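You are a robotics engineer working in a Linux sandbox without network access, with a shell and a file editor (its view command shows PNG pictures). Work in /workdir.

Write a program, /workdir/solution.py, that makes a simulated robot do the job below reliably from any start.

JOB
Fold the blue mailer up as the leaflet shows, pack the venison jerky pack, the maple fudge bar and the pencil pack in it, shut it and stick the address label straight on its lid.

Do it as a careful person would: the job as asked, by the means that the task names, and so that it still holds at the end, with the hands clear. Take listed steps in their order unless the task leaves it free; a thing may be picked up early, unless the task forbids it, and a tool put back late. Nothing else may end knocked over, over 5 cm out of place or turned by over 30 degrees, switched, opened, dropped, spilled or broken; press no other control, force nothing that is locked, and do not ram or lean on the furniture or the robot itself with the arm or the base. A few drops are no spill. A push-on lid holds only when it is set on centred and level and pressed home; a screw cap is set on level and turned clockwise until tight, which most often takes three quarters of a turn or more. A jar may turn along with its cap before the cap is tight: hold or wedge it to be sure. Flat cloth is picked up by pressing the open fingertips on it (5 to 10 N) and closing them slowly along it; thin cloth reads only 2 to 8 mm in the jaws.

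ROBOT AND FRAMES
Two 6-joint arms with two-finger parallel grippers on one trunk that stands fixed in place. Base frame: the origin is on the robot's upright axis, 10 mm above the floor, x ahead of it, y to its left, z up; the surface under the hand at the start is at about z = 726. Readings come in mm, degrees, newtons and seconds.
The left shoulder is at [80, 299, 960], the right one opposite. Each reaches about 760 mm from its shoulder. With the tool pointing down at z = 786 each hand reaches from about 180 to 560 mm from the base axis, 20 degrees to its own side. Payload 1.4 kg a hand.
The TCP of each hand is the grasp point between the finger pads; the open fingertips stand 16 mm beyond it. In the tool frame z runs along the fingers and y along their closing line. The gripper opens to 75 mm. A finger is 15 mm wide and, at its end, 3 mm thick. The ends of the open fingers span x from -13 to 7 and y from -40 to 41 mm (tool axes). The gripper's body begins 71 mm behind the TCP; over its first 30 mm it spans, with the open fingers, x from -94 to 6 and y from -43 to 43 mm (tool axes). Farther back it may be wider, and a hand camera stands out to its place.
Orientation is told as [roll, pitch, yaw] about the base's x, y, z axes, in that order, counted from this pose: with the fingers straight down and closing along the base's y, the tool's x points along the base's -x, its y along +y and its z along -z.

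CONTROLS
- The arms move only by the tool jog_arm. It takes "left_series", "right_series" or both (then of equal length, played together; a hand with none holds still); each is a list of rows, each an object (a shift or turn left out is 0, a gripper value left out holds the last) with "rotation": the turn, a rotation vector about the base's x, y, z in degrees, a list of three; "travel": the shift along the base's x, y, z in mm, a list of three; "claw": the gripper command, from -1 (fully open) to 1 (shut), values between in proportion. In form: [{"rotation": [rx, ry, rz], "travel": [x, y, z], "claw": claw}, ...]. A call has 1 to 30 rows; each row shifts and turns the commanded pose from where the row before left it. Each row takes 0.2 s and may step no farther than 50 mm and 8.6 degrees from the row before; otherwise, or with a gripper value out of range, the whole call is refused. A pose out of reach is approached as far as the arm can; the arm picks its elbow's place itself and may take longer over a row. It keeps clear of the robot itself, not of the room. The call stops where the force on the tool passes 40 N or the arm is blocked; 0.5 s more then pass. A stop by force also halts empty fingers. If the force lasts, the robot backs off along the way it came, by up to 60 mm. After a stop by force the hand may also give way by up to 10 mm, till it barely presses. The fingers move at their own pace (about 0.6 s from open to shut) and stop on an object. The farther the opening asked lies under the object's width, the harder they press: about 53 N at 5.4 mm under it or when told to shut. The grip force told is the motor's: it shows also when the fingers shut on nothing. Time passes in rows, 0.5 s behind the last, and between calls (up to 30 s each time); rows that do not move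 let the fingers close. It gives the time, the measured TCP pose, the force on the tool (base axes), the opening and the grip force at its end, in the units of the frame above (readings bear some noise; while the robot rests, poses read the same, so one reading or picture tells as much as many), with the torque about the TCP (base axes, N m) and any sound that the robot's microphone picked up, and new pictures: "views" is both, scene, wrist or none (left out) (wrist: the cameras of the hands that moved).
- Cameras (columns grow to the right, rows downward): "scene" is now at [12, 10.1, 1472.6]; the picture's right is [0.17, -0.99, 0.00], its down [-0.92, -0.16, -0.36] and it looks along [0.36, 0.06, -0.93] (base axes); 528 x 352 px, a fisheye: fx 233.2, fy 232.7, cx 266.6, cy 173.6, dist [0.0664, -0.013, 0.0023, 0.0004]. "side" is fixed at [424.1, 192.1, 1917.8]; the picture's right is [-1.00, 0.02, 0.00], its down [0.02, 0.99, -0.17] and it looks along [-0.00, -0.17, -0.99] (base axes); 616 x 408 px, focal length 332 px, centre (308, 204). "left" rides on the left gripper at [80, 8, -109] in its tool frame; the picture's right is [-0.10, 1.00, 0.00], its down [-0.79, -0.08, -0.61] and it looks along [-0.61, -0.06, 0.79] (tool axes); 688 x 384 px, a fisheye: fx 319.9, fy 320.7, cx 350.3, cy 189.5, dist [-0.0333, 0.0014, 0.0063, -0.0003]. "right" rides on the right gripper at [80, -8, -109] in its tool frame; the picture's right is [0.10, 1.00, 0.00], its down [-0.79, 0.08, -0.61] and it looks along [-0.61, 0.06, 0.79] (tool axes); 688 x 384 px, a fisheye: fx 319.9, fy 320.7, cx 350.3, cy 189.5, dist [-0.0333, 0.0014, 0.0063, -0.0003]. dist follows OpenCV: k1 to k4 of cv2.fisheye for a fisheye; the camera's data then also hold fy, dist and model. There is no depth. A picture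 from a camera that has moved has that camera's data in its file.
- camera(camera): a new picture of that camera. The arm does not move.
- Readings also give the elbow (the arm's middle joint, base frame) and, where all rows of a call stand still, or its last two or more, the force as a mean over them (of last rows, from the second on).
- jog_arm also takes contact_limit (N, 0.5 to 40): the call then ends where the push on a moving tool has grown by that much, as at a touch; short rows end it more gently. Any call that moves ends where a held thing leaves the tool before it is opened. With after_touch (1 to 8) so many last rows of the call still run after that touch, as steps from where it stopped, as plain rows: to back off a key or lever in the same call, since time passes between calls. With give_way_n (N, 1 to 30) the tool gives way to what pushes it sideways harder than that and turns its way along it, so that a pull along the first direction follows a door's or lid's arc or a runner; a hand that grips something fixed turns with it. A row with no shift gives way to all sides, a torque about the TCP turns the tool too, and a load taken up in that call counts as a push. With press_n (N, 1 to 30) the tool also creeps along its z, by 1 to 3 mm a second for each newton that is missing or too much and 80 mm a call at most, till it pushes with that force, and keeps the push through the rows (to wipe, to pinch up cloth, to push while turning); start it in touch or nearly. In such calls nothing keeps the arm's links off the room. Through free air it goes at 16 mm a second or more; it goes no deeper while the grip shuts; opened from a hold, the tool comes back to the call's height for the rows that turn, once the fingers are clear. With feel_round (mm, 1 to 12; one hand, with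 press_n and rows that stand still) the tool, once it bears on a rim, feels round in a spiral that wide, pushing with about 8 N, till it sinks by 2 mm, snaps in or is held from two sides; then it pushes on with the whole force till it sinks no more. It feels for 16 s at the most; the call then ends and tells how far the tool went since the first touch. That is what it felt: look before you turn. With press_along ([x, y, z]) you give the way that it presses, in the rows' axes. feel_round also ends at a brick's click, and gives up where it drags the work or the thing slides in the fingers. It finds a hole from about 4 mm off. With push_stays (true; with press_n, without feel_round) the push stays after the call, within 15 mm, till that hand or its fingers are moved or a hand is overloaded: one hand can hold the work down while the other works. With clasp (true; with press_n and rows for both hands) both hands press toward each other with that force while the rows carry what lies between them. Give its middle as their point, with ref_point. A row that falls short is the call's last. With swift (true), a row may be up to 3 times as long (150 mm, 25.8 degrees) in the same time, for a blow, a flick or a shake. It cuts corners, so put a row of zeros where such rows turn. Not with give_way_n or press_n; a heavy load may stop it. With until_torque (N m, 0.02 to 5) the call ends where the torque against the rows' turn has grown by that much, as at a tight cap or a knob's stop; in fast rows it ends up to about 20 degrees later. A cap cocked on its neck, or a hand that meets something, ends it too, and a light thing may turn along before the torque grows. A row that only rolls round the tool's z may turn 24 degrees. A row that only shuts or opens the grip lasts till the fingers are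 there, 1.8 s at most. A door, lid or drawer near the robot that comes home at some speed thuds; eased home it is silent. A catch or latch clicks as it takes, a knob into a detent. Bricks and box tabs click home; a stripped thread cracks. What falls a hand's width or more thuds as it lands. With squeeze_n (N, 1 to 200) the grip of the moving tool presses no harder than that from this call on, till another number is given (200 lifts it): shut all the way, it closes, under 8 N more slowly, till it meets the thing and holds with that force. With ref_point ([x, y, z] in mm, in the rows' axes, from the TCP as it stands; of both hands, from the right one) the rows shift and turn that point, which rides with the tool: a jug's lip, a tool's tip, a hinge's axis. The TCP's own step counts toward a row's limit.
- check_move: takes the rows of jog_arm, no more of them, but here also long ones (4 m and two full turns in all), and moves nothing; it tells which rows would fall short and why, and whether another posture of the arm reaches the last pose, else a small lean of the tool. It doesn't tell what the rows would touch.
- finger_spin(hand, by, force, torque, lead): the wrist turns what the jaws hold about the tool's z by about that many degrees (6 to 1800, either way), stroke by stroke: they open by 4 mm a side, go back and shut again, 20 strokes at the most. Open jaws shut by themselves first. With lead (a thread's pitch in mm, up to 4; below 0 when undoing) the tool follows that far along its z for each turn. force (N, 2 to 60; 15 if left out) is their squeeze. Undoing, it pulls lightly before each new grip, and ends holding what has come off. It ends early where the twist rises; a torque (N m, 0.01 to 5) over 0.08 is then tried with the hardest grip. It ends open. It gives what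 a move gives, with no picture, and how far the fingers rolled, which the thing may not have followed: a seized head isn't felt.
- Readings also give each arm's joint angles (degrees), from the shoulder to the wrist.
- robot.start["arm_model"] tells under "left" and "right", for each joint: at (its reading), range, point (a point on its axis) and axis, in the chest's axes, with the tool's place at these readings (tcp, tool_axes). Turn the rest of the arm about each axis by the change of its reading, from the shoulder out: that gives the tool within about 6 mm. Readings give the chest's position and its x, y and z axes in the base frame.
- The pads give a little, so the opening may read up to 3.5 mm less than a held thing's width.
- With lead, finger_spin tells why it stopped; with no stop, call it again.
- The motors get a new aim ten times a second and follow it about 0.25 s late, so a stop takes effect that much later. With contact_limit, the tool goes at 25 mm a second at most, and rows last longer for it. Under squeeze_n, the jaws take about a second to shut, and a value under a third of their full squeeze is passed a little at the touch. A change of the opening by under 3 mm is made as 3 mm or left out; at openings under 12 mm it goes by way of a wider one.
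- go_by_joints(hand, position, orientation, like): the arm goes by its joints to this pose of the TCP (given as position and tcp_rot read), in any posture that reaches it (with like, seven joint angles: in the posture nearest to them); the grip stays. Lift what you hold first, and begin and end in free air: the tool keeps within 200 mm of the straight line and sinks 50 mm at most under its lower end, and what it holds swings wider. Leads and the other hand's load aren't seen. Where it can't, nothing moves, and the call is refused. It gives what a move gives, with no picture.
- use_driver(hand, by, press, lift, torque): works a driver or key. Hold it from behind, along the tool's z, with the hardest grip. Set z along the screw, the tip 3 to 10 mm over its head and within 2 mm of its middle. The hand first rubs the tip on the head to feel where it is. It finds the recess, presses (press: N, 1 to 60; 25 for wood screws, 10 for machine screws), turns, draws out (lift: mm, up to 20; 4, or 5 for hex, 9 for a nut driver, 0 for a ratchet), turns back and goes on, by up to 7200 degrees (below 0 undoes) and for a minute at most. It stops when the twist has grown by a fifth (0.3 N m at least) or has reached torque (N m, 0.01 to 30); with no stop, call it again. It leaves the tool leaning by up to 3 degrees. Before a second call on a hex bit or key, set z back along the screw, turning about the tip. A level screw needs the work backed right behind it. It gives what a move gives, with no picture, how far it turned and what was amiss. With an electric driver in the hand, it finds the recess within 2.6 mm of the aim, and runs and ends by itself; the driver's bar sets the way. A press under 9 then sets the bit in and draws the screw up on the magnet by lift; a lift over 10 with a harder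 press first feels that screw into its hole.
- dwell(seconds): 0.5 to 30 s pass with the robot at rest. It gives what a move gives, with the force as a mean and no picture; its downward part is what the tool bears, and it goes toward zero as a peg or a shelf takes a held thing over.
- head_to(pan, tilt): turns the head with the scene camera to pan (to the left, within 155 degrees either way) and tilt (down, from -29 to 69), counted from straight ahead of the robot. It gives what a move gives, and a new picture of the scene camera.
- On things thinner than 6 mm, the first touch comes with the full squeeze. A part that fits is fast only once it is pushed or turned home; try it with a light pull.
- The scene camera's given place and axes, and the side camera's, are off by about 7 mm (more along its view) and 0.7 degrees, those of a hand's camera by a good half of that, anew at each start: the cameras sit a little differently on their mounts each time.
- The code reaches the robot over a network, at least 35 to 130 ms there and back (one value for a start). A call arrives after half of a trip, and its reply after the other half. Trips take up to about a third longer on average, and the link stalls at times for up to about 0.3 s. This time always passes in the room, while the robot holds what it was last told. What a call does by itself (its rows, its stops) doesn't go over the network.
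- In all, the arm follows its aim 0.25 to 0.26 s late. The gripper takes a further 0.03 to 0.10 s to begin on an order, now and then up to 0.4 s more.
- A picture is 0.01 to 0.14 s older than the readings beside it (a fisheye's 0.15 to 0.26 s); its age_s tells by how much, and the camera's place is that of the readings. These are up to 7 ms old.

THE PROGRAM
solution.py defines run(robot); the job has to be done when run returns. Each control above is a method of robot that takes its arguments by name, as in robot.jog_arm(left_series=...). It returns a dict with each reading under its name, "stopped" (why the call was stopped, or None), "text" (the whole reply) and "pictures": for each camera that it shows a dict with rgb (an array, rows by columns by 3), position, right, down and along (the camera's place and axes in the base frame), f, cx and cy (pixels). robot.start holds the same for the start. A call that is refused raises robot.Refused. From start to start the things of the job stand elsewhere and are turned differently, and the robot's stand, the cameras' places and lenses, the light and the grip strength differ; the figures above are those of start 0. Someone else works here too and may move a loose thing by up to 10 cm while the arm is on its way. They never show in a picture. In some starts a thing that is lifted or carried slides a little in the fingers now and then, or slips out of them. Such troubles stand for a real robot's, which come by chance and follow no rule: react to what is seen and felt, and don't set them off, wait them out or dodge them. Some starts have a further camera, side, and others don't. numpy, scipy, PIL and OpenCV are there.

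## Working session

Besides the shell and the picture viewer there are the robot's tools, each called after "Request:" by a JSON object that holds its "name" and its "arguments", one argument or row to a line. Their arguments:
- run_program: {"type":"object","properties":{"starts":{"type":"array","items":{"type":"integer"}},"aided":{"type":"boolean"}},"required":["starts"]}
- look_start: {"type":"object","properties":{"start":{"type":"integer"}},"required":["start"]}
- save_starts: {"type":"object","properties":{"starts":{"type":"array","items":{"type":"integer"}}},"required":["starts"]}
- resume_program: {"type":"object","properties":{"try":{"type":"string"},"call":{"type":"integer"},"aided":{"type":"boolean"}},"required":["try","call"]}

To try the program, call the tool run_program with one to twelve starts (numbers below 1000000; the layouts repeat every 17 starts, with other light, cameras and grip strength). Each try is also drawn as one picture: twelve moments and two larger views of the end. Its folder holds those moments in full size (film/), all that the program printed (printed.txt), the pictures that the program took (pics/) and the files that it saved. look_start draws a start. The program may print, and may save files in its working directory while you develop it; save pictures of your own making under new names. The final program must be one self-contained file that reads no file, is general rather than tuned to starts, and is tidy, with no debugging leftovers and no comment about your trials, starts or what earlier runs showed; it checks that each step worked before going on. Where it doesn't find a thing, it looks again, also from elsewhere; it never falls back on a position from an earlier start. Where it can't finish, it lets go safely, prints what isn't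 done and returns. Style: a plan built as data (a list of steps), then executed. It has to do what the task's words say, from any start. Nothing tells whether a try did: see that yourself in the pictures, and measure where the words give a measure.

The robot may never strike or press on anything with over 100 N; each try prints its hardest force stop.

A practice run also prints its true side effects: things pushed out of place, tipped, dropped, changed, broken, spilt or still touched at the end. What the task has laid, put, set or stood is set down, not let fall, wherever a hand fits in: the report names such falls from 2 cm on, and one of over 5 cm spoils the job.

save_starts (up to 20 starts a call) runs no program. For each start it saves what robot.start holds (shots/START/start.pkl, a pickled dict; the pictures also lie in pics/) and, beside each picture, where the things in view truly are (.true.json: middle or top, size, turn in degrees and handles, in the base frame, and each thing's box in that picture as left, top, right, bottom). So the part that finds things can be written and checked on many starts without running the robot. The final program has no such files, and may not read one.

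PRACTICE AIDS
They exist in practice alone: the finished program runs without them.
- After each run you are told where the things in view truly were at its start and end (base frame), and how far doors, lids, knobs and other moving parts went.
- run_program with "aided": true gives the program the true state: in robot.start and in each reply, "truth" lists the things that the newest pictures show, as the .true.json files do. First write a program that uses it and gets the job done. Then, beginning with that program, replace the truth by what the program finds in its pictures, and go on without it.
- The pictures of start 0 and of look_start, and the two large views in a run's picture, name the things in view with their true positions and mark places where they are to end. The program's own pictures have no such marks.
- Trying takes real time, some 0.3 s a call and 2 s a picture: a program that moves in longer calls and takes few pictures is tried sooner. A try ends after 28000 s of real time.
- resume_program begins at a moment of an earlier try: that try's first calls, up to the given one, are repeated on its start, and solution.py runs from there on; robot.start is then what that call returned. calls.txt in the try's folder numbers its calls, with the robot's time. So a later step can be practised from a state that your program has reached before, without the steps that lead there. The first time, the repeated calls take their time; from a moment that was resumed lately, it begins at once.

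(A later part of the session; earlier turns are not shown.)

```bash
cd /workdir && cat src/c_move.py
```

```text
# ---------------------------------------------------------------- motion

NO_PUSH = np.zeros(3)
OPEN = 75

# Where a point of the tool is to go, and how hard it is to push there.  What is left out stays.
Aim = namedtuple("Aim", "side at rot jaws point push pace rows", defaults=(None, None, None, None, None, 30, 1))
Row = namedtuple("Row", "reading push jaws point")


def down(force):
    return np.array([0, 0, -force])


class Arm:
    """What one arm was last asked to do, and the commands that make it do so."""

    def __init__(self, side, reply):
        self.side = side
        self.jaws = reply[NAME[side] + "_grip_width"]
        self.read(reply)
        self.wanted = Row(self.reading, NO_PUSH, self.jaws, TIP)
        self.lead = np.zeros(6)
        self.sent = self.pose

    def read(self, reply):
        self.pose = read_pose(reply, self.side)
        self.reading = inverse(self.side, *self.pose)[0]
        self.opening = reply[NAME[self.side] + "_grip_width"]
        self.force = np.array(reply[NAME[self.side] + "_ft_force"])
        self.torque = np.array(reply[NAME[self.side] + "_ft_torque"])

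    def give_in(self):
        """After a stop the robot holds the pose that it reads."""
        self.wanted = self.wanted._replace(reading=self.reading, push=NO_PUSH)
        self.sent, self.lead = self.pose, np.zeros(6)

    def command(self, row):
        """The pose to command so that the soft joints come to the row's pose with its push."""
        arm = forward(self.side, row.reading)
        torques = push_torques(arm, arm.tcp + arm.rot @ row.point, row.push)
        self.lead = np.clip(self.lead + (row.reading - self.wanted.reading) / 2, -SERVO_LAG, SERVO_LAG)
        return forward(self.side, row.reading + self.lead + torques / SERVO_STIFFNESS / RAD)[:2]

    def step(self, row):
        """One row of jog_arm toward the given one, and whether it gets there."""
        tcp, rot = self.command(row)
        travel, rotation = tcp - self.sent[0], to_rotvec(rot @ self.sent[1].T)
        excess = max(1, norm(travel) / 49, norm(rotation) / 8.4)
        travel, rotation = travel / excess, rotation / excess
        self.sent, self.wanted = (self.sent[0] + travel, from_rotvec(rotation) @ self.sent[1]), row
        step = {"travel": travel.tolist(), "rotation": rotation.tolist()}
        if row.jaws != self.jaws:
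            self.jaws, step["claw"] = row.jaws, float(np.clip(1 - 2 * row.jaws / OPEN, -1, 1))
        return step, excess == 1


class Rig:
    """Both arms and the cameras, moved in true coordinates."""

    def __init__(self, robot):
        self.robot = robot
        self.arms = {side: Arm(side, robot.start) for side in SIDES}
        mounts = {}
        for side, arm in self.arms.items():
            eye, axes = given_pose(robot.start["pictures"][NAME[side]])
            mounts[side] = (eye - arm.pose[0]) @ arm.pose[1], arm.pose[1].T @ axes
        self.belief = Belief(mounts)
        self.obstacles = {}
        self.clicks = 0
        self.random = np.random.default_rng(0)

    def call(self, control, **arguments):
        try:
            reply = getattr(self.robot, control)(**arguments)
        except self.robot.Refused as refusal:
            raise Trouble(f"{control} was refused: {refusal}")
        if "left_position" in reply:
            for arm in self.arms.values():
                arm.read(reply)
        self.clicks += str(reply.get("heard")).count("click")
        return reply

    def posture(self, side):
        arm = self.arms[side]
        return forward(side, self.belief.from_reading(side, arm.reading, arm.wanted.push))

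    def balls(self, side):
        return arm_balls(self.posture(side), self.arms[side].opening)

    def place_of(self, side, frame=None):
        arm = self.posture(side)
        return (frame or self.belief.frame).to_local(arm.tcp + arm.rot @ self.arms[side].wanted.point)

    def picture(self, side):
        picture = self.call("camera", camera=NAME[side])["pictures"][NAME[side]]
        arm = self.arms.get(side)
        view = View(side, picture, arm.reading, arm.wanted.push) if arm else View(side, picture)
        self.belief.place(view)
        view.mask_robot(np.vstack([self.balls(LEFT), self.balls(RIGHT)]))
        return view

    def play(self, rows, **options):
        """Send rows (each a dict by side); returns whether a touch ended them early."""
        rows = list(rows)
        while rows:
            series, numbers, done = {side: [] for row in rows for side in row}, [], 0
            while done < len(rows) and len(numbers) < 30:
                steps = {side: self.arms[side].step(rows[done].get(side, self.arms[side].wanted)) for side in series}
                for side in series:
                    series[side].append(steps[side][0])
                numbers.append(done)
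                done += all(arrived for _, arrived in steps.values())
            reply = self.call("jog_arm", **{NAME[side] + "_series": series[side] for side in series}, **options)
            if reply["stopped"] or "out of reach" in reply["text"]:
                for side in series:
                    self.arms[side].give_in()
                    self.arms[side].jaws = None
                let_go = re.search(r"stopped in row (\d+).*held thing left", reply["text"])
                if let_go:
                    done = numbers[min(int(let_go[1]), len(numbers)) - 1]
                elif reply["stopped"] and "contact_limit" in options:
                    return True
                else:
                    raise Trouble(reply["stopped"] or "a pose was out of reach")
            rows = rows[done:]
        return False

    def resolve(self, aim, last, frame):
        """An aim's start and end in the base frame, each as place of the point, axes and push."""
        point = last.point if aim.point is None else np.array(aim.point, float)
        arm = forward(aim.side, self.belief.from_reading(aim.side, last.reading, last.push))
        start = arm.tcp + arm.rot @ point, arm.rot, last.push
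        end = (start[0] if aim.at is None else frame.to_base(aim.at),
               start[1] if aim.rot is None else frame.axes @ aim.rot,
               start[2] if aim.push is None else frame.axes @ aim.push)
        return start, end, last._replace(point=point, jaws=last.jaws if aim.jaws is None else aim.jaws)

    def rows_for(self, steps, frame):
        """Rows for straight moves through the steps, and the least margin of the joints."""
        last = {side: arm.wanted for side, arm in self.arms.items()}
        rows, margins = [], []
        for step in steps:
            aims = [step] if isinstance(step, Aim) else step
            legs = [(aim, *self.resolve(aim, last[aim.side], frame)) for aim in aims]
            count = int(np.ceil(max(
                max(aim.rows, norm(b[0] - a[0]) / aim.pace, norm(to_rotvec(b[1] @ a[1].T)) / 6, norm(b[2] - a[2]) / 9)
                for aim, a, b, _ in legs) - 0.02))
            for share in np.arange(1, count + 1) / count:
                for aim, a, b, row in legs:
                    rot = from_rotvec(share * to_rotvec(b[1] @ a[1].T)) @ a[1]
                    place, push = a[0] + share * (b[0] - a[0]), a[2] + share * (b[2] - a[2])
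                    joints, margin = inverse(aim.side, place - rot @ row.point, rot)
                    last[aim.side] = row._replace(reading=self.belief.to_reading(aim.side, joints, push), push=push)
                    margins.append(margin)
                rows.append({aim.side: last[aim.side] for aim in aims})
        return rows, min(margins)

    def move(self, *steps, frame=None, **options):
        """Go straight through the steps; a step is an aim, or a list of aims for both hands."""
        rows, margin = self.rows_for(steps, frame or self.belief.frame)
        if margin < -1:
            raise Trouble("a move would leave the arm's reach")
        return self.play(rows, **options)

    def clearance_test(self, side, opening, others=None):
        """A function that tells how far the arm stays from everything at given joint angles."""
        tree = cKDTree(np.vstack([card_points(*self.belief.poses()), *self.obstacles.values()]))
        others = self.balls(-side) if others is None else others

        def clearance(joints):
            balls = arm_balls(forward(side, joints), opening)
            centres = balls[:, :3]
            plate = norm(centres - np.clip(centres, *PLATE)) - 20
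            plate[-21:-16] = np.inf
            gaps = [tree.query(centres, distance_upper_bound=120)[0], centres[:, 2] - self.belief.table, plate,
                    (cdist(centres, others[:, :3]) - others[:, 3]).min(1) - 10]
            return (np.min(gaps, axis=0) - balls[:, 3]).min()

        return clearance

    def route(self, side, goal, opening, room):
        """Joint angles, row by row, of a way that keeps `room` from everything."""
        clearance = self.clearance_test(side, opening)
        limits = JOINT_RANGE.T + [[4], [-4]]
        corners = np.linspace(self.belief.from_reading(side, self.arms[side].wanted.reading, NO_PUSH), goal, 4)
        at_start, at_goal = clearance(corners[0]), clearance(goal)
        best = None
        for attempt in range(300):
            trial = corners.copy()
            if attempt:
                which = (slice(1, 2), slice(2, 3), slice(1, 3))[attempt % 3]
                trial[which] = np.clip(trial[which] + self.random.normal(0, self.random.uniform(3, 22), 6), *limits)
            way = np.vstack([joint_steps(side, a, b) for a, b in zip(trial, trial[1:])])
            gone = np.cumsum(abs(np.diff(way, axis=0, prepend=trial[:1])).max(1))
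            needed = np.minimum(room, np.minimum(at_start + gone, at_goal + gone[-1] - gone) - 4)
            lack = np.maximum(needed - [clearance(joints) for joints in way], 0)
            cost = 4 * lack.sum() + 0.5 * gone[-1]
            if best is None or cost < best[0]:
                best, corners = (cost, way, lack.max()), trial
            if best[2] < 2 + attempt / 30:
                return best[1]
        raise Trouble("there is no free way for the arm")

    def travel(self, *aims, frame=None, room=25):
        """Take hands through free air to their aims, one after the other."""
        for aim in aims:
            arm = self.arms[aim.side]
            _, (place, rot, _), row = self.resolve(aim, arm.wanted, frame or self.belief.frame)
            goal, margin = inverse(aim.side, place - rot @ row.point, rot)
            if margin < -1:
                raise Trouble("a pose is out of reach")
            way = self.route(aim.side, goal, max(row.jaws, arm.opening), room)
            readings = [self.belief.to_reading(aim.side, joints, NO_PUSH) for joints in [*way, goal, goal]]
            self.play({aim.side: row._replace(reading=reading, push=NO_PUSH)} for reading in readings)


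def joint_steps(side, start, end):
    """Joint angles after start, up to end, about a brisk row apart."""
    poses = [forward(side, joints) for joints in np.linspace(start, end, 4)]
    rows = max(max(norm(b.tcp - a.tcp) / 40, norm(cv2.Rodrigues(b.rot @ a.rot.T)[0].T)[0] / (7.5 * RAD))
               for a, b in zip(poses, poses[1:]))
    return np.linspace(start, end, int(3 * rows) + 2)[1:]
```

```bash
cd /workdir; ls exp; cat exp/lib1.py
```

```text
c1.py
cal11.py
cal16.py
cal3.py
e1.py
e2.py
e3.py
e4.py
e5.py
e5_old.py
e6.py
e7.py
lib0.py
lib1.py
state.py
import numpy as np, json, pickle
from scipy.spatial.transform import Rotation as Rot
np.set_printoptions(precision=1,suppress=True,linewidth=200)
R0=np.diag([-1.,1,-1])
def rpy2R(rpy): return Rot.from_euler('xyz',rpy,degrees=True).as_matrix()@R0
def R2rpy(R): return Rot.from_matrix(R@R0).as_euler('xyz',degrees=True)
def rod(a,t):
    K=np.array([[0,-a[2],a[1]],[a[2],0,-a[0]],[-a[1],a[0],0]])
    return np.eye(3)+np.sin(t)*K+(1-np.cos(t))*K@K
def RX(a): return rod([1,0,0],np.radians(a))
def RY(a): return rod([0,1,0],np.radians(a))
def RZ(a): return rod([0,0,1],np.radians(a))
def rv(R): return Rot.from_matrix(R).as_rotvec(degrees=True)
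def log(*a):
    with open('log.txt','a') as f: print(*a,file=f)
class Arm:
    J=[0,1,3,4,5,6]
    def __init__(s,m,chest):
        s.at=np.array(m['at'])[s.J]; s.rng=np.array(m['range'])[s.J]; s.pt=np.array(m['point'])[s.J]+chest
        s.ax=np.array(m['axis'])[s.J]; s.ax/=np.linalg.norm(s.ax,axis=1)[:,None]
        s.tcp=np.array(m['tcp'])+chest; s.R=Rot.from_matrix(np.array(m['tool_axes']).T).as_matrix(); s.off=np.zeros(6)
    def fk(s,q,full=False):
        R=np.eye(3); t=np.zeros(3); P=[];A=[]
        for i in range(6):
            P.append(R@s.pt[i]+t);A.append(R@s.ax[i])
            Ri=rod(s.ax[i],np.radians(q[i]-s.at[i]))
            t=t+R@(s.pt[i]-Ri@s.pt[i]); R=R@Ri
        if full: return R@s.tcp+t,R@s.R,np.array(P),np.array(A)
        return R@s.tcp+t,R@s.R
    def ik(s,p,R,q0=None,it=60):
        q=np.array(q0 if q0 is not None else [0,35,95,45,90,0],float)
        for k in range(it):
            pp,RR,P,A=s.fk(q,True)
            e=np.r_[p-pp,200*Rot.from_matrix(R@RR.T).as_rotvec()]
            if np.abs(e).max()<0.03: break
            Jm=np.vstack([np.cross(A,pp-P).T,200*A.T])
            dq=np.degrees(np.linalg.solve(Jm.T@Jm+25*np.eye(6),Jm.T@e))
            q=q+dq*min(1,25/np.abs(dq).max())
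        m=np.minimum(q-s.rng[:,0],s.rng[:,1]-q).min()
        if np.abs(e).max()>0.5: m=-99
        return q,m
    def dq(s,q,F=np.zeros(3)):
        p,R,P,Ax=s.fk(q,True)
        cm=[(P[1]+P[2])/2,(P[2]+P[3])/2,(P[3]+P[4])/2,P[5],P[5]+R[:,2]*50]; m=[1.4,1.0,0.47,0.4,0.7]
        t=-np.cross(Ax,p-P)@F/1000
        for j in range(1,6):
            for k in range(j-1,5): t[j]+=np.cross(cm[k]-P[j],[0,0,-9.81e-3*m[k]])@Ax[j]
        return s.off+t*[0,0.05,0.08,0.5,0,0]+np.tanh(t/0.05)*[0,0,0,0.11,0.05,0]
def O(turn=0,lean=0,toward=0):
    """tool orientation in mailer frame: camera toward -v at turn 0; hand (wrist) leans by lean toward azimuth (0=+u,90=+v)"""
    return RZ(toward)@RY(lean)@RZ(-toward)@RZ(turn+90)@R0
TIP=np.array([0,0,16.])
HS=('left','right')
KJ=np.array([380,380,380,21,20,18.])
class Stop(Exception): pass
def run(robot):
    try: main(Dev(robot))
    except Stop: pass
class Dev:
    def __init__(s,robot):
        s.until=UNTIL.split() if robot.start['t']>0 else []; s.robot=robot; s.r=robot.start; s.n=0; s.T={}; s.k=0
        s.A={h:Arm(CAL['model'][h],np.array(CAL['chest'])) for h in HS}
        for h in HS: s.A[h].off=np.array(CAL[h][:6])
        s.c=np.array(CAL['c']); s.M=RZ(CAL['yaw'])
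        s.F={h:np.zeros(3) for h in HS}; s.clean=True; s.ang={}; s.skip=(); s.trace={h:[] for h in HS}; s.cmd={}; s.goal={}; s.q={}; s.ref={h:TIP for h in HS}
        for h in HS: s.sync(h)
        if s.r['t']==0:
            for h in HS: s.cmd[h]=(s.cmd[h][0],R0)
        s.truth()
        if s.r['t']>0: s.restore(STATE)
    def frame(s,c=None,yaw=None):
        if s.until: return
        t=s.T['blue mailer']; s.c=np.r_[t['centre'][:2] if c is None else c,s.c[2]]; s.M=RZ(t['yaw'] if yaw is None else yaw)
    def read(s,h): return np.array(s.r[h+'_position']),rpy2R(s.r[h+'_tcp_rot'])
    def true(s,h):
        A=s.A[h]; q=np.array(s.r[h+'_joint angles'])[A.J]; p,R=s.read(h)
        pa,Ra=A.fk(q); pb,Rb=A.fk(q+A.dq(q,s.F[h])); return p+pb-pa,Rb@Ra.T@R
    def at(s,h):
        p,R=s.true(h); return (p+R@s.ref[h]-s.c)@s.M
    def sync(s,h): s.F[h]=np.zeros(3); s.cmd[h]=s.read(h); s.goal[h]=s.true(h); s.q[h]=np.array(s.r[h+'_joint angles'])[Arm.J]
    def tocmd(s,h,p,R):
        A=s.A[h]; q,m=A.ik(p,R,s.q[h])
        if m<2 and getattr(s,'mn',-1)!=s.n: log('   margin',h,round(m),q); s.mn=s.n
        if m>-3: s.q[h]=q
        q=s.q[h]; pa,Ra,P,Ax=A.fk(q,True); tau=np.cross(Ax,pa+Ra@s.ref[h]-P)@s.F[h]/1000; pb,Rb=A.fk(q-A.dq(q,s.F[h])+np.degrees(tau/KJ)); return p+pb-pa,Rb@Ra.T@R
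    def go(s,*steps,v=30,w=6,tag='',views=None,rest=0,**kw):
        """steps: dicts l=/r= (pos,R,claw,ref) played in step"""
        if s.until:
            if tag!=s.until[0]: return
            s.until.pop(0)
            if s.until: return
        rows={h:[] for h in HS}; used=set()
        for st in steps:
            seg={}; n=st.get('n',1)
            for h in HS:
                if h[0] not in st: continue
                used.add(h); wp=tuple(st[h[0]])+(None,)*5
                if wp[3] is not None: s.ref[h]=np.array(wp[3],float)
                p0,Ra=s.goal[h]; p0=p0+Ra@s.ref[h]
                p=p0 if wp[0] is None else s.c+s.M@np.array(wp[0],float)
                R=Ra if wp[1] is None else s.M@wp[1]; r=rv(R@Ra.T)
                n=max(n,int(max(np.linalg.norm(p-p0)/st.get('v',v),np.linalg.norm(r)/w)-1e-6)+1)
                F=s.F[h] if wp[4] is None else s.M@np.array(wp[4],float); n=max(n,int(np.linalg.norm(F-s.F[h])/9+.99))
                seg[h]=(p0,Ra,p,r,wp[2],s.F[h],F)
            for h in HS:
                if h not in seg: rows[h]+=[{}]*n; continue
                p0,Ra,p,r,claw,Fa,Fb=seg[h]
                for i in range(1,n+1):
                    R=Rot.from_rotvec(r*i/n,degrees=True).as_matrix()@Ra; s.goal[h]=(p0+(p-p0)*i/n-R@s.ref[h],R)
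                    s.F[h]=Fa+(Fb-Fa)*i/n; c=s.tocmd(h,*s.goal[h]); s.trace[h].append(s.goal[h])
                    row={'travel':(c[0]-s.cmd[h][0]).tolist(),'rotation':rv(c[1]@s.cmd[h][1].T).tolist()}; s.cmd[h]=c
                    if claw is not None and i==1: row['claw']=1-2*claw/75
                    rows[h].append(row)
        for h in used: rows[h]+=[{}]*rest
        n=max(len(rows[h]) for h in used)
        for i in range(0,n,30):
            k=dict(kw)
            if views and i+30>=n: k['views']=views
            hs=HS if 'views' in k and not kw else used
            s.r=s.robot.jog_arm(**{h+'_series':(rows[h]+[{}]*rest)[:n][i:i+30] for h in hs},**k); s.n+=1
            if s.r['stopped'] or 'out of reach' in s.r['text']: break
        s.report(tag,sorted(used))
        if s.r['stopped'] or 'out of reach' in s.r['text']:
            s.clean=False
            if 'held thing left' in s.r['text']:
                for h in used: s.sync(h)
                return s.go(*steps[-2:],v=v,w=w,tag=tag,views=views,rest=rest,**kw)
            if not kw.get('contact_limit'): s.cam('scene','stop'); raise Stop
            for h in used: s.sync(h)
        return s.r
    def report(s,tag,hands):
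        for h in hands:
            g=(s.goal[h][0]+s.goal[h][1]@s.ref[h]-s.c)@s.M
            log(s.n,'t%.0f'%s.r['t'],tag,h[0],'at',s.at(h),'err',s.at(h)-g,'F',np.array(s.r[h+'_ft_force'])@s.M,'g',s.r[h+'_grip_width'])
        ex=[l[:150] for l in s.r['text'].split('\n') if not l.startswith(('t:','left_','right_','chest','head pan','stops so')) and 'allow a turn' not in l]
        if ex: log('    !!',ex)
        t=s.truth()
        if t: log('    ',t)
        if s.r.get('pictures'):
            s.k=s.n
            pickle.dump(dict(s.r),open('s%03d_%s.pkl'%(s.k,tag),'wb'))
        with open('state.txt','a') as f: print(s.n,repr(dict(cmd={h:[x.tolist() for x in s.cmd[h]] for h in HS},goal={h:[x.tolist() for x in s.goal[h]] for h in HS},c=s.c.tolist(),M=s.M.tolist(),n=s.n,F={h:s.F[h].tolist() for h in HS},ref={h:list(map(float,s.ref[h])) for h in HS},clean=s.clean,r={k:v for k,v in s.r.items() if k[:5] in ('left_','right')})),file=f)
    def restore(s,S):
        s.cmd={h:tuple(map(np.array,S['cmd'][h])) for h in HS}; s.goal={h:tuple(map(np.array,S['goal'][h])) for h in HS}; s.c=np.array(S['c']); s.M=np.array(S['M']); s.n=S['n']; s.F={h:np.array(S['F'][h]) for h in HS}; s.ref={h:np.array(S['ref'][h]) for h in HS}
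    def truth(s):
        out=[]
        for t in s.r.get('truth') or []:
            old=s.T.get(t['name'],{}); s.T[t['name']]=t
            if 'now' in t and abs(t['now']-old.get('now',0))>0.5: out.append('%s=%.0f'%(''.join(w[0] for w in t['name'].split()[2:]),t['now']))
            if 'tilt' in t and old and any(t[k]!=old[k] for k in ('centre','yaw','tilt')): out.insert(0,'%s%s y%s t%s'%(t['name'][:6],t['centre'],t['yaw'],t['tilt']))
        return ' '.join(out)
    def ex(s,skip='',**a): s.ang.update(a); s.skip=skip.split()
    def dwell(s,t):
        if not s.until: s.robot.dwell(seconds=t); s.n+=1
    def cam(s,c='side',tag=''):
        if s.until: return
        r=s.robot.camera(camera=c); s.n+=1
        s.r={**s.r,**r}; s.r['text']=''; s.report(tag,[]); return r
def L(*a,**k): return dict(l=a,**k)
def R(*a,**k): return dict(r=a,**k)
def S(p=None,lean=None,w=None,face=None,**k):
    """both hands mirrored; lean>0 outward; face: offset of ref point outward from TCP"""
    o=dict(k)
    for h,s in (('l',-1),('r',1)):
        o[h]=(None if p is None else [s*p[0],p[1],p[2]],None if lean is None else O(0,s*lean,0),w,None if face is None else [0,-s*face,16])
    return o

def M(*ds,**k):
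    for x in ds: k.update(x)
    return k
Z0=[0,0,0]
def DN(n): return [0,0,-n]
def arc(H,e,n=(0,0,1)):
    H,e,n=map(np.array,(H,e,n))
    def P(a,r,o=0):
        a=np.radians(a); return H+e*(r*np.cos(a)+o*np.sin(a))+n*(r*np.sin(a)-o*np.cos(a))
    return P
```

```bash
cd /workdir && cat exp/e5.py; echo ------------; cat exp/e5_old.py
```

```text
def H(s,*a,**k): return R(*a,**k) if s>0 else L(*a,**k)
def hold(d,s,u=35,v=25,F=30):
    d.go(H(s,[s*u,v,120],O(0,s*10,0),0,TIP),H(s,[s*u,v,10]),H(s,[s*u,v,3],v=4),H(s,None,None,None,None,DN(F)),tag='hold')
def away(d,s,v=0):
    p=d.at(HS[s>0])
    d.go(H(s,None,None,None,None,Z0),H(s,[p[0],p[1],130]),H(s,[s*220,v,130],O(),None,TIP),tag='away',views='wrist')
def front1(d):
    U=55
    d.go(M(R([U,-60,150],O(90,1.5,-90),75,[0,-37.5,16]),L([-85,45,80],O(0,25,180),0)),R([U,-61,10]),R([U,-61,3],v=4),R(None,None,None,None,DN(20)),R(),tag='down')
    d.go(R([U,-59,3],None,0,n=3),R(n=4),squeeze_n=10,tag='close',views='wrist')
    d.go(R(None,O(90,33,90)),R(n=20),tag='r33',views='wrist')
    d.go(R(None,None,75,n=3),R(None,O(90,10,90),None,None,Z0),R([U,-65,60]),tag='rel',views='wrist',squeeze_n=200)
    d.frame()
def front2(d):
    U=55; P=arc([U,-59,1.5],[0,-1,0])
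    d.go(R([U,-137,60],RY(25)@O(90,8,-90),75,[0,37.5,16])); hold(d,-1)
    d.go(R([U,-137,40],RY(25)@O(90,8,-90),75,[0,37.5,16]),R([U,-137,5],v=12),R([U,-123,5],v=6),*[R(P(a,65+(a-20)/14,1)-[0,0,13],RY(25)@O(90,8-(a-20)*8/70,-90)) for a in range(20,91,10)],tag='a90',views='wrist')
    d.go(*[R(P(a,59,1.5)) for a in range(100,151,10)],R(n=24),tag='150',views='wrist')
    d.go(*[R(P(a,59,1.5)) for a in range(140,79,-20)],R([U,-75,110]),tag='rel',views='wrist')
    d.frame()
def fear(d,s):
    P=arc([s*95,-59,45],[s,0,0],[0,1,0])
    d.go(H(s,P(0,35)+[0,-16,65],O(-s*78),75,TIP),H(s,P(0,35)+[0,-16,0],v=20),tag='ear',views='wrist')
    d.go(H(s,P(12,35),None,0,n=5),H(s,n=4),squeeze_n=12,tag='grip')
    d.go(*[H(s,P(a,35),O(s*(a-90))) for a in range(18,145,6)],tag='144',views='wrist')
    d.dwell(5)
    d.go(*[H(s,P(a,35),O(s*(a-90))) for a in range(138,85,-6)],H(s,None,None,20,n=2),H(s,P(90,35)+[0,0,65]),tag='rel',views='wrist')
    d.frame()

def pinch(d,s,u,V,W=75,A=35,tilt=0):
    h=HS[s>0]; lean=3.0; Q=lambda l:RY(s*l)@RX(tilt)@O()
    d.go(H(s,[s*u,V,120],Q(lean),W,[6*(tilt>0),s*W/2,16]),H(s,[s*u,V,10]),H(s,[s*u,V,2.5],v=4),H(s,None,None,None,None,DN(22)),H(s,n=2),tag='down',squeeze_n=200)
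    for i in range(0 if d.until else 6):
        Rm=d.read(h)[1]; F=np.array(d.r[h+'_ft_force'])@Rm; T=np.array(d.r[h+'_ft_torque'])@Rm
        share=s*1000*T[0]/F[2]/(W/2); log('   lean %.1f share %.2f'%(lean,share))
        if 0.3<share<0.8: break
        lean+=np.clip(share-0.55,-1,1)*0.9
        d.go(H(s,None,Q(lean)),H(s,n=2),tag='lvl')
    d.go(H(s,[s*(u-2),V,2.5],None,W-18,n=1),H(s,n=3),squeeze_n=9,tag='close',views='wrist')
    d.go(H(s,None,Q(-A)),H(s,n=18),tag='pinch',views='wrist')
    d.go(H(s,None,None,75,n=3),H(s,None,Q(-10),None,None,Z0),H(s,[s*(u+4),V,40]),tag='rel',views='wrist',squeeze_n=200)
    d.frame()
def bear(d,s):
    V=85; P=arc([s*95,V,1.5],[s,0,0])
    pinch(d,s,86,V,70,tilt=8)
    if not d.until and d.T['blue mailer %s back ear'%HS[s>0]]['now']<8 and 'dry' not in d.r: raise Stop
    d.go(H(s,[s*156,V,40],O(0,s*10,0),60,[0,-s*30,16])); hold(d,-s,50,80,20)
    d.go(H(s,[s*156,V,4],v=12),H(s,[s*143,V,4],v=6),*[H(s,P(a,50+(a-20)/18,1)-[0,0,11]) for a in range(20,91,10)],tag='a90',views='wrist')
    d.go(*[H(s,P(a,43,0)) for a in range(100,151,10)],H(s,n=24),tag='150',views='wrist')
    d.go(*[H(s,P(a,43,1.5)) for a in range(140,79,-20)],H(s,[s*110,V,110]),tag='rel',views='wrist')
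    away(d,-s); d.frame()
def crank(d,s,a0,a1,l0,rel):
    P=arc([s*95,59,1.5],[0,1,0]); r=46; b=40
    d.go(H(s,P(a0+b,r)+[0,-10,55],O(0,l0,90),30,TIP),H(s,P(a0+b,r),v=15),H(s,None,None,0,n=3),tag='grip',views='wrist',squeeze_n=200)
    d.go(*[H(s,P(a+b,r),O(0,l0-(a-a0),90)) for a in np.linspace(a0,a1,14)[1:]],H(s,n=15),tag='crank',views='wrist')
    if rel:
        d.go(*[H(s,P(a+b,r),O(0,l0-(a-a0),90)) for a in np.linspace(a1,a1*.55,6)[1:]],H(s,None,None,30,n=2),H(s,P(a1*.55+b,r)+[0,-20,50]),tag='rel',views='wrist')
        d.frame()


def roll(d,s):
    V=-4; Q=lambda l:RY(s*l)@RX(30)@O()
    def X(u,z,*a,**k): return H(s,[s*u,V,z],*a,**k)
    C=arc([s*98,V,1.5],[s,0,0]); T=arc([s*98,V,74.5],[0,0,1],[-s,0,0])
    def G(pi,po):
        pi=np.array(pi,float);po=np.array(po,float); e=po-pi; w=min(np.hypot(*e),75); e/=np.hypot(*e); m=pi+e*w/2
        return X(m[0],m[1],Q(np.degrees(np.arctan2(-e[1],e[0]))),w)
    def GT(a,r=52): p=T(a,r); p=np.array([s*p[0],p[2]]); return G(p,p+[65,-37.5])
    d.go(*[H(s,C(a,130)) for a in (10,20,30,40,50)[1+s:]],v=10,tag='a50',views='wrist')
    d.go(*[H(s,C(a,128),Q(30)) for a in (60,70,80,90,97)],v=15,tag='a90',views='wrist')
    d.go(H(s,T(30,52)),H(s,n=8),v=3,tag='t30',views='wrist')
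    d.go(M(GT(30),n=4),H(s,n=2),GT(45),H(s,n=8),v=3,tag='t45',views='wrist')
    d.go(GT(60),GT(75),G((44,72),(104,42)),v=5,tag='t90',views='wrist')
    d.go(G((47,50),(99,34)),G((58,28),(99,24)),G((68,15),(100,15)),H(s,n=2),v=6,tag='e',views='wrist')
    d.go(X(90,16,Q(2),18),H(s),X(95,16,Q(4),0),H(s,n=4),v=10,tag='f',views='wrist')
    d.go(X(94,16,Q(0),14),H(s,n=2),X(94,10,v=3),H(s,None,None,None,None,DN(18)),H(s,n=8),tag='press',views='wrist')

def WG(s,a,l,w=48,h=66,dv=0,op=None,tilt=29):
    r=np.radians(a); p=np.array([s*(87+w*np.cos(r)),-w*np.sin(r),h])
    return H(s,RX(l)@p+[0,59+dv,74.5],RX(l)@RZ(s*(90-a))@RX(tilt)@O(),op,TIP)
def W2(*a,n=1,v=30,**k): return M(WG(1,*a,**k),WG(-1,*a,**k),n=n,v=v)
def main(d):
    B=dict(fw=90,bw=90,lfe=90,rfe=90,lbe=90,rbe=90,low=90,row=90,lwt=90,rwt=90,liw=90,riw=90)
    d.frame(); d.ex('llw rlw',**B)
    d.go(M(R([190,30,170]),L([-190,30,170])),W2(0,0,75,115,op=30),W2(0,0,v=12),W2(0,0,op=0,n=4),tag='grip',views='both')
    d.go(*[W2(a,0) for a in range(4,93,4)],W2(92,0,n=5),tag='wings',views='both')
    for l0 in (0,15,30):
        d.ex('llw rlw',l=l0+2); d.c=d.c+d.M@[0,25,0]
        d.go(*[W2(92,l0+l,dv=(l-15)*25/15) for l in range(3,16,3)],tag='lid',views='both')
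------------
def H(s,*a,**k): return R(*a,**k) if s>0 else L(*a,**k)
def hold(d,s,u=35,v=25,F=30):
    d.go(H(s,[s*u,v,120],O(0,s*10,0),0,TIP),H(s,[s*u,v,10]),H(s,[s*u,v,3],v=4),H(s,None,None,None,None,DN(F)),tag='hold')
def away(d,s,v=0):
    p=d.at(HS[s>0])
    d.go(H(s,None,None,None,None,Z0),H(s,[p[0],p[1],130]),H(s,[s*220,v,130],O(),None,TIP),tag='away',views='wrist')
def front1(d):
    U=55
    d.go(M(R([U,-60,150],O(90,1.5,-90),75,[0,-37.5,16]),L([-85,45,80],O(0,25,180),0)),R([U,-61,10]),R([U,-61,3],v=4),R(None,None,None,None,DN(20)),R(),tag='down')
    d.go(R([U,-59,3],None,0,n=3),R(n=4),squeeze_n=10,tag='close',views='wrist')
    d.go(R(None,O(90,33,90)),R(n=20),tag='r33',views='wrist')
    d.go(R(None,None,75,n=3),R(None,O(90,10,90),None,None,Z0),R([U,-65,60]),tag='rel',views='wrist',squeeze_n=200)
    d.frame()
def front2(d):
    U=55; P=arc([U,-59,1.5],[0,-1,0])
    d.go(R([U,-137,60],RY(25)@O(90,8,-90),75,[0,37.5,16])); hold(d,-1)
    d.go(R([U,-137,40],RY(25)@O(90,8,-90),75,[0,37.5,16]),R([U,-137,5],v=12),R([U,-123,5],v=6),*[R(P(a,65+(a-20)/14,1)-[0,0,13],RY(25)@O(90,8-(a-20)*8/70,-90)) for a in range(20,91,10)],tag='a90',views='wrist')
    d.go(*[R(P(a,59,1.5)) for a in range(100,151,10)],R(n=24),tag='150',views='wrist')
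    d.go(*[R(P(a,59,1.5)) for a in range(140,79,-20)],R([U,-75,110]),tag='rel',views='wrist')
    d.frame()
def fear(d,s):
    P=arc([s*95,-59,45],[s,0,0],[0,1,0])
    d.go(H(s,P(0,35)+[0,-16,65],O(-s*78),75,TIP),H(s,P(0,35)+[0,-16,0],v=20),tag='ear',views='wrist')
    d.go(H(s,P(12,35),None,0,n=5),H(s,n=4),squeeze_n=12,tag='grip')
    d.go(*[H(s,P(a,35),O(s*(a-90))) for a in range(18,145,6)],tag='144',views='wrist')
    d.dwell(5)
    d.go(*[H(s,P(a,35),O(s*(a-90))) for a in range(138,85,-6)],H(s,None,None,20,n=2),H(s,P(90,35)+[0,0,65]),tag='rel',views='wrist')
    d.frame()

def pinch(d,s,u,V,W=75,A=35,tilt=0):
    h=HS[s>0]; lean=3.0; Q=lambda l:RY(s*l)@RX(tilt)@O()
    d.go(H(s,[s*u,V,120],Q(lean),W,[6*(tilt>0),s*W/2,16]),H(s,[s*u,V,10]),H(s,[s*u,V,2.5],v=4),H(s,None,None,None,None,DN(22)),H(s,n=2),tag='down',squeeze_n=200)
    for i in range(0 if d.until else 6):
        Rm=d.read(h)[1]; F=np.array(d.r[h+'_ft_force'])@Rm; T=np.array(d.r[h+'_ft_torque'])@Rm
        share=s*1000*T[0]/F[2]/(W/2); log('   lean %.1f share %.2f'%(lean,share))
        if 0.3<share<0.8: break
        lean+=np.clip(share-0.55,-1,1)*0.9
        d.go(H(s,None,Q(lean)),H(s,n=2),tag='lvl')
    d.go(H(s,[s*(u-2),V,2.5],None,W-18,n=1),H(s,n=3),squeeze_n=9,tag='close',views='wrist')
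    d.go(H(s,None,Q(-A)),H(s,n=18),tag='pinch',views='wrist')
    d.go(H(s,None,None,75,n=3),H(s,None,Q(-10),None,None,Z0),H(s,[s*(u+4),V,40]),tag='rel',views='wrist',squeeze_n=200)
    d.frame()
def bear(d,s):
    V=85; P=arc([s*95,V,1.5],[s,0,0])
    pinch(d,s,86,V,70,tilt=8)
    if not d.until and d.T['blue mailer %s back ear'%HS[s>0]]['now']<8 and 'dry' not in d.r: raise Stop
    d.go(H(s,[s*156,V,40],O(0,s*10,0),60,[0,-s*30,16])); hold(d,-s,50,80,20)
    d.go(H(s,[s*156,V,4],v=12),H(s,[s*143,V,4],v=6),*[H(s,P(a,50+(a-20)/18,1)-[0,0,11]) for a in range(20,91,10)],tag='a90',views='wrist')
    d.go(*[H(s,P(a,43,0)) for a in range(100,151,10)],H(s,n=24),tag='150',views='wrist')
    d.go(*[H(s,P(a,43,1.5)) for a in range(140,79,-20)],H(s,[s*110,V,110]),tag='rel',views='wrist')
    away(d,-s); d.frame()
def crank(d,s,a0,a1,l0,rel):
    P=arc([s*95,59,1.5],[0,1,0]); r=46; b=40
    d.go(H(s,P(a0+b,r)+[0,-10,55],O(0,l0,90),30,TIP),H(s,P(a0+b,r),v=15),H(s,None,None,0,n=3),tag='grip',views='wrist',squeeze_n=200)
    d.go(*[H(s,P(a+b,r),O(0,l0-(a-a0),90)) for a in np.linspace(a0,a1,14)[1:]],H(s,n=15),tag='crank',views='wrist')
    if rel:
        d.go(*[H(s,P(a+b,r),O(0,l0-(a-a0),90)) for a in np.linspace(a1,a1*.55,6)[1:]],H(s,None,None,30,n=2),H(s,P(a1*.55+b,r)+[0,-20,50]),tag='rel',views='wrist')
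        d.frame()

def side1(d,s):
    pinch(d,s,178,-8,tilt=26)
    if not d.until and d.T['blue mailer %s inner wall'%HS[s>0]]['now']+d.T['blue mailer %s wall top'%HS[s>0]]['now']<8 and 'dry' not in d.r: raise Stop
def side2(d,s):
    V=-18
    def X(u,z,*a,**k): return H(s,[s*u,V,z],*a,**k)
    C=arc([s*98,V,1.5],[s,0,0])
    d.go(X(262,50,RY(s*25)@RX(30)@O(),0,TIP),X(262,6,v=12),X(243,6,v=6),X(225,20),H(s,C(20,112)),H(s,C(30,107)),v=15,tag='30',views='wrist')
    d.go(*[H(s,C(a,105)) for a in (40,50,60,70)],v=15,tag='60',views='wrist')
    d.go(*[H(s,C(a,105),RY(s*(110-a)*25/40)@RX(30)@O()) for a in (80,90,100,110)],H(s,n=10),v=15,tag='a90',views='wrist')
    P=arc([s*93,V,73],[-s,0,0],[0,0,-1])
    def G(g):
        p=P(g,50,1.5); w=min(103-abs(p[0]),75) if g<90 else 8; return H(s,p+[s*w/2,0,0],None,w)
    d.go(H(s,P(-30,46,1.5)),H(s,P(-10,50,1.5)),tag='-10',views='wrist')
    d.go(G(0),G(10),H(s),G(20),G(30),tag='g30',views='wrist')
    d.go(G(40),G(50),G(60),tag='g60',views='wrist')
    d.go(G(70),G(80),G(90),H(s,n=3),tag='g90',views='wrist')
    d.go(H(s,None,None,30,n=2),X(95,120),tag='rel',views='wrist')
def side3(d,s,k=0):
    V=-18; Q=lambda l:RY(s*l)@RX(30)@O()
    def X(u,z,*a,**k): return H(s,[s*u,V,z],*a,**k)
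    if not k: d.go(X(100,118),X(160,125),X(185,100,Q(30)),tag='back',views='wrist'); d.frame()
    def G(pi,po):
        pi=np.array(pi,float);po=np.array(po,float); e=po-pi; w=min(np.hypot(*e),75); e/=np.hypot(*e); m=pi+e*w/2
        return X(m[0],m[1],Q(np.degrees(np.arctan2(-e[1],e[0]))),w)
    if not k: d.go(G((175,88),(240,50)),G((150,88),(215,50)),G((120,100),(185,62)),G((90,104),(155,66)),G((65,98),(130,60)),G((50,86),(115,48)),v=15,tag='a',views='wrist')
    if not k: d.go(G((48,70),(100,42)),H(s,n=2),v=10,tag='b',views='wrist')
    if not k: d.go(G((54,52),(99,36)),H(s,n=2),v=10,tag='c',views='wrist')
    d.go(G((68,35),(99,30)),H(s,n=2),v=10,tag='d',views='wrist')
    d.go(G((82,26),(99,26)),H(s,n=2),v=10,tag='e',views='wrist')
    d.go(G((92,22),(98,22)),H(s,n=4),v=10,tag='f',views='wrist')
    d.go(H(s,None,None,30,n=2),X(95,120),tag='rel',views='wrist')
def side4(d,s):
    V=-18; Q=lambda l:RY(s*l)@RX(30)@O()
    def X(u,z,*a,**k): return H(s,[s*u,V,z],*a,**k)
    C=arc([s*98,V,1.5],[s,0,0])
    def G(pi,po):
        pi=np.array(pi,float);po=np.array(po,float); e=po-pi; w=min(np.hypot(*e),75); e/=np.hypot(*e); m=pi+e*w/2
        return X(m[0],m[1],Q(np.degrees(np.arctan2(-e[1],e[0]))),w)
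    P=arc([95,59,1.5],[0,1,0]); p=P(132,46)
    d.go(X(275,30,Q(40),0,TIP),R(None,None,None,None,Z0),R(p+[0,0,45],RY(4)@O(0,-44,90),v=12),tag='lift',views='wrist')
    d.go(X(265,12),X(228,11),X(229,18),R(P(126,46),O(0,-38,90),v=12),R(None,None,None,None,DN(8)),v=15,tag='under',views='wrist')
    d.frame()
    d.go(*[H(s,C(a,130)) for a in (10,20,30,40,50)],v=20,tag='a50',views='wrist')
    d.go(*[H(s,C(a,128),Q(30)) for a in (60,70,80,90,97)],v=20,tag='a90',views='wrist')
    T=arc([s*98,V,74.5],[0,0,1],[-s,0,0])
    d.go(H(s,T(30,52)),H(s,n=8),v=3,tag='t30',views='wrist')
    def GT(a,r=52): p=T(a,r); p=np.array([s*p[0],p[2]]); return G(p,p+[65,-37.5])
    d.go(M(GT(30),n=4),H(s,n=2),tag='open')
    d.go(GT(45),H(s,n=8),v=3,tag='t45',views='wrist')
    d.go(GT(60),GT(75),H(s,n=8),v=5,tag='t75',views='wrist')
    d.go(R(P(131,46),O(0,-43,90),None,None,DN(12)))
    d.go(G((44,72),(104,42)),H(s,n=15),v=15,tag='a',views='wrist')
    d.go(G((43,68),(100,42)),H(s,n=2),v=10,tag='b',views='wrist')
    d.go(G((51,48),(99,34)),H(s,n=2),v=10,tag='c',views='wrist')
    d.go(G((67,32),(99,28)),H(s,n=2),v=10,tag='d',views='wrist')
    d.go(G((68,14),(100,14)),H(s,n=2),v=6,tag='e',views='wrist')
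    d.go(X(90,15,Q(3),18),H(s),X(95,16,Q(6),0),H(s,n=6),v=10,tag='f',views='wrist')
    d.go(X(95,16,Q(0),0),H(s,n=6),v=10,tag='f2',views='wrist')
    d.go(H(s,None,None,30,n=2),X(95,120),tag='rel',views='wrist')
def front3(d):
    U=55; P=arc([U,-59,1.5],[0,-1,0]); F=lambda a,n:n*np.array([0,np.sin(np.radians(a)),np.cos(np.radians(a))])
    d.go(*[R(P(a,59,1.5),None,None,None,F(a,7)) for a in list(range(90,161,10))+[163]],R(n=24),tag='a150',views='wrist')
    d.go(*[R(P(a,59,1.5),None,None,None,Z0) for a in range(150,79,-20)],R([U,-75,110]),tag='rel',views='wrist')
    d.frame()
def main(d):
    d.frame()
    d.go(L(None,None,None,None,Z0),L([-35,25,30])); hold(d,-1,60); fear(d,1)
    away(d,-1); hold(d,1,60,25); fear(d,-1)
    away(d,-1); away(d,1); bear(d,1); away(d,1); bear(d,-1)
    crank(d,-1,0,60,5,0); d.frame()
    P=arc([95,59,1.5],[0,1,0]); r=46; b=40
    d.go(R(P(100,r)+[0,-20,55],O(0,-12,90),30,TIP),R(P(100,r),v=15),R(None,None,0,n=3),tag='grip',views='wrist',squeeze_n=200)
    d.go(L(None,None,30,n=2),L([-95,20,100]),L([-200,0,120],O()),tag='leave')
    d.go(*[R(P(a+b,r),O(0,-12-(a-60),90)) for a in np.linspace(60,92,7)[1:]],R(None,None,None,None,DN(15)),tag='crank',views='wrist')
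    d.frame(); side4(d,-1)
    d.frame(); Q=RX(30)@O()
    d.go(L([-93,-10,110],Q,0),L(n=3),L([-93,-10,78],v=8),L(None,None,None,None,DN(15)),L(n=8),tag='p15',views='wrist')
    d.go(L(None,None,None,None,DN(28)),L(n=18),tag='p28',views='wrist')
    d.go(L(None,None,None,None,Z0),L([-93,-10,120]),L([-200,-18,130]),R(None,None,None,None,Z0),R(None,None,14,n=3),R([95,25,100],O(0,-40,90)),R([220,10,120],O(0,-30,90)),tag='leave',views='both')
```

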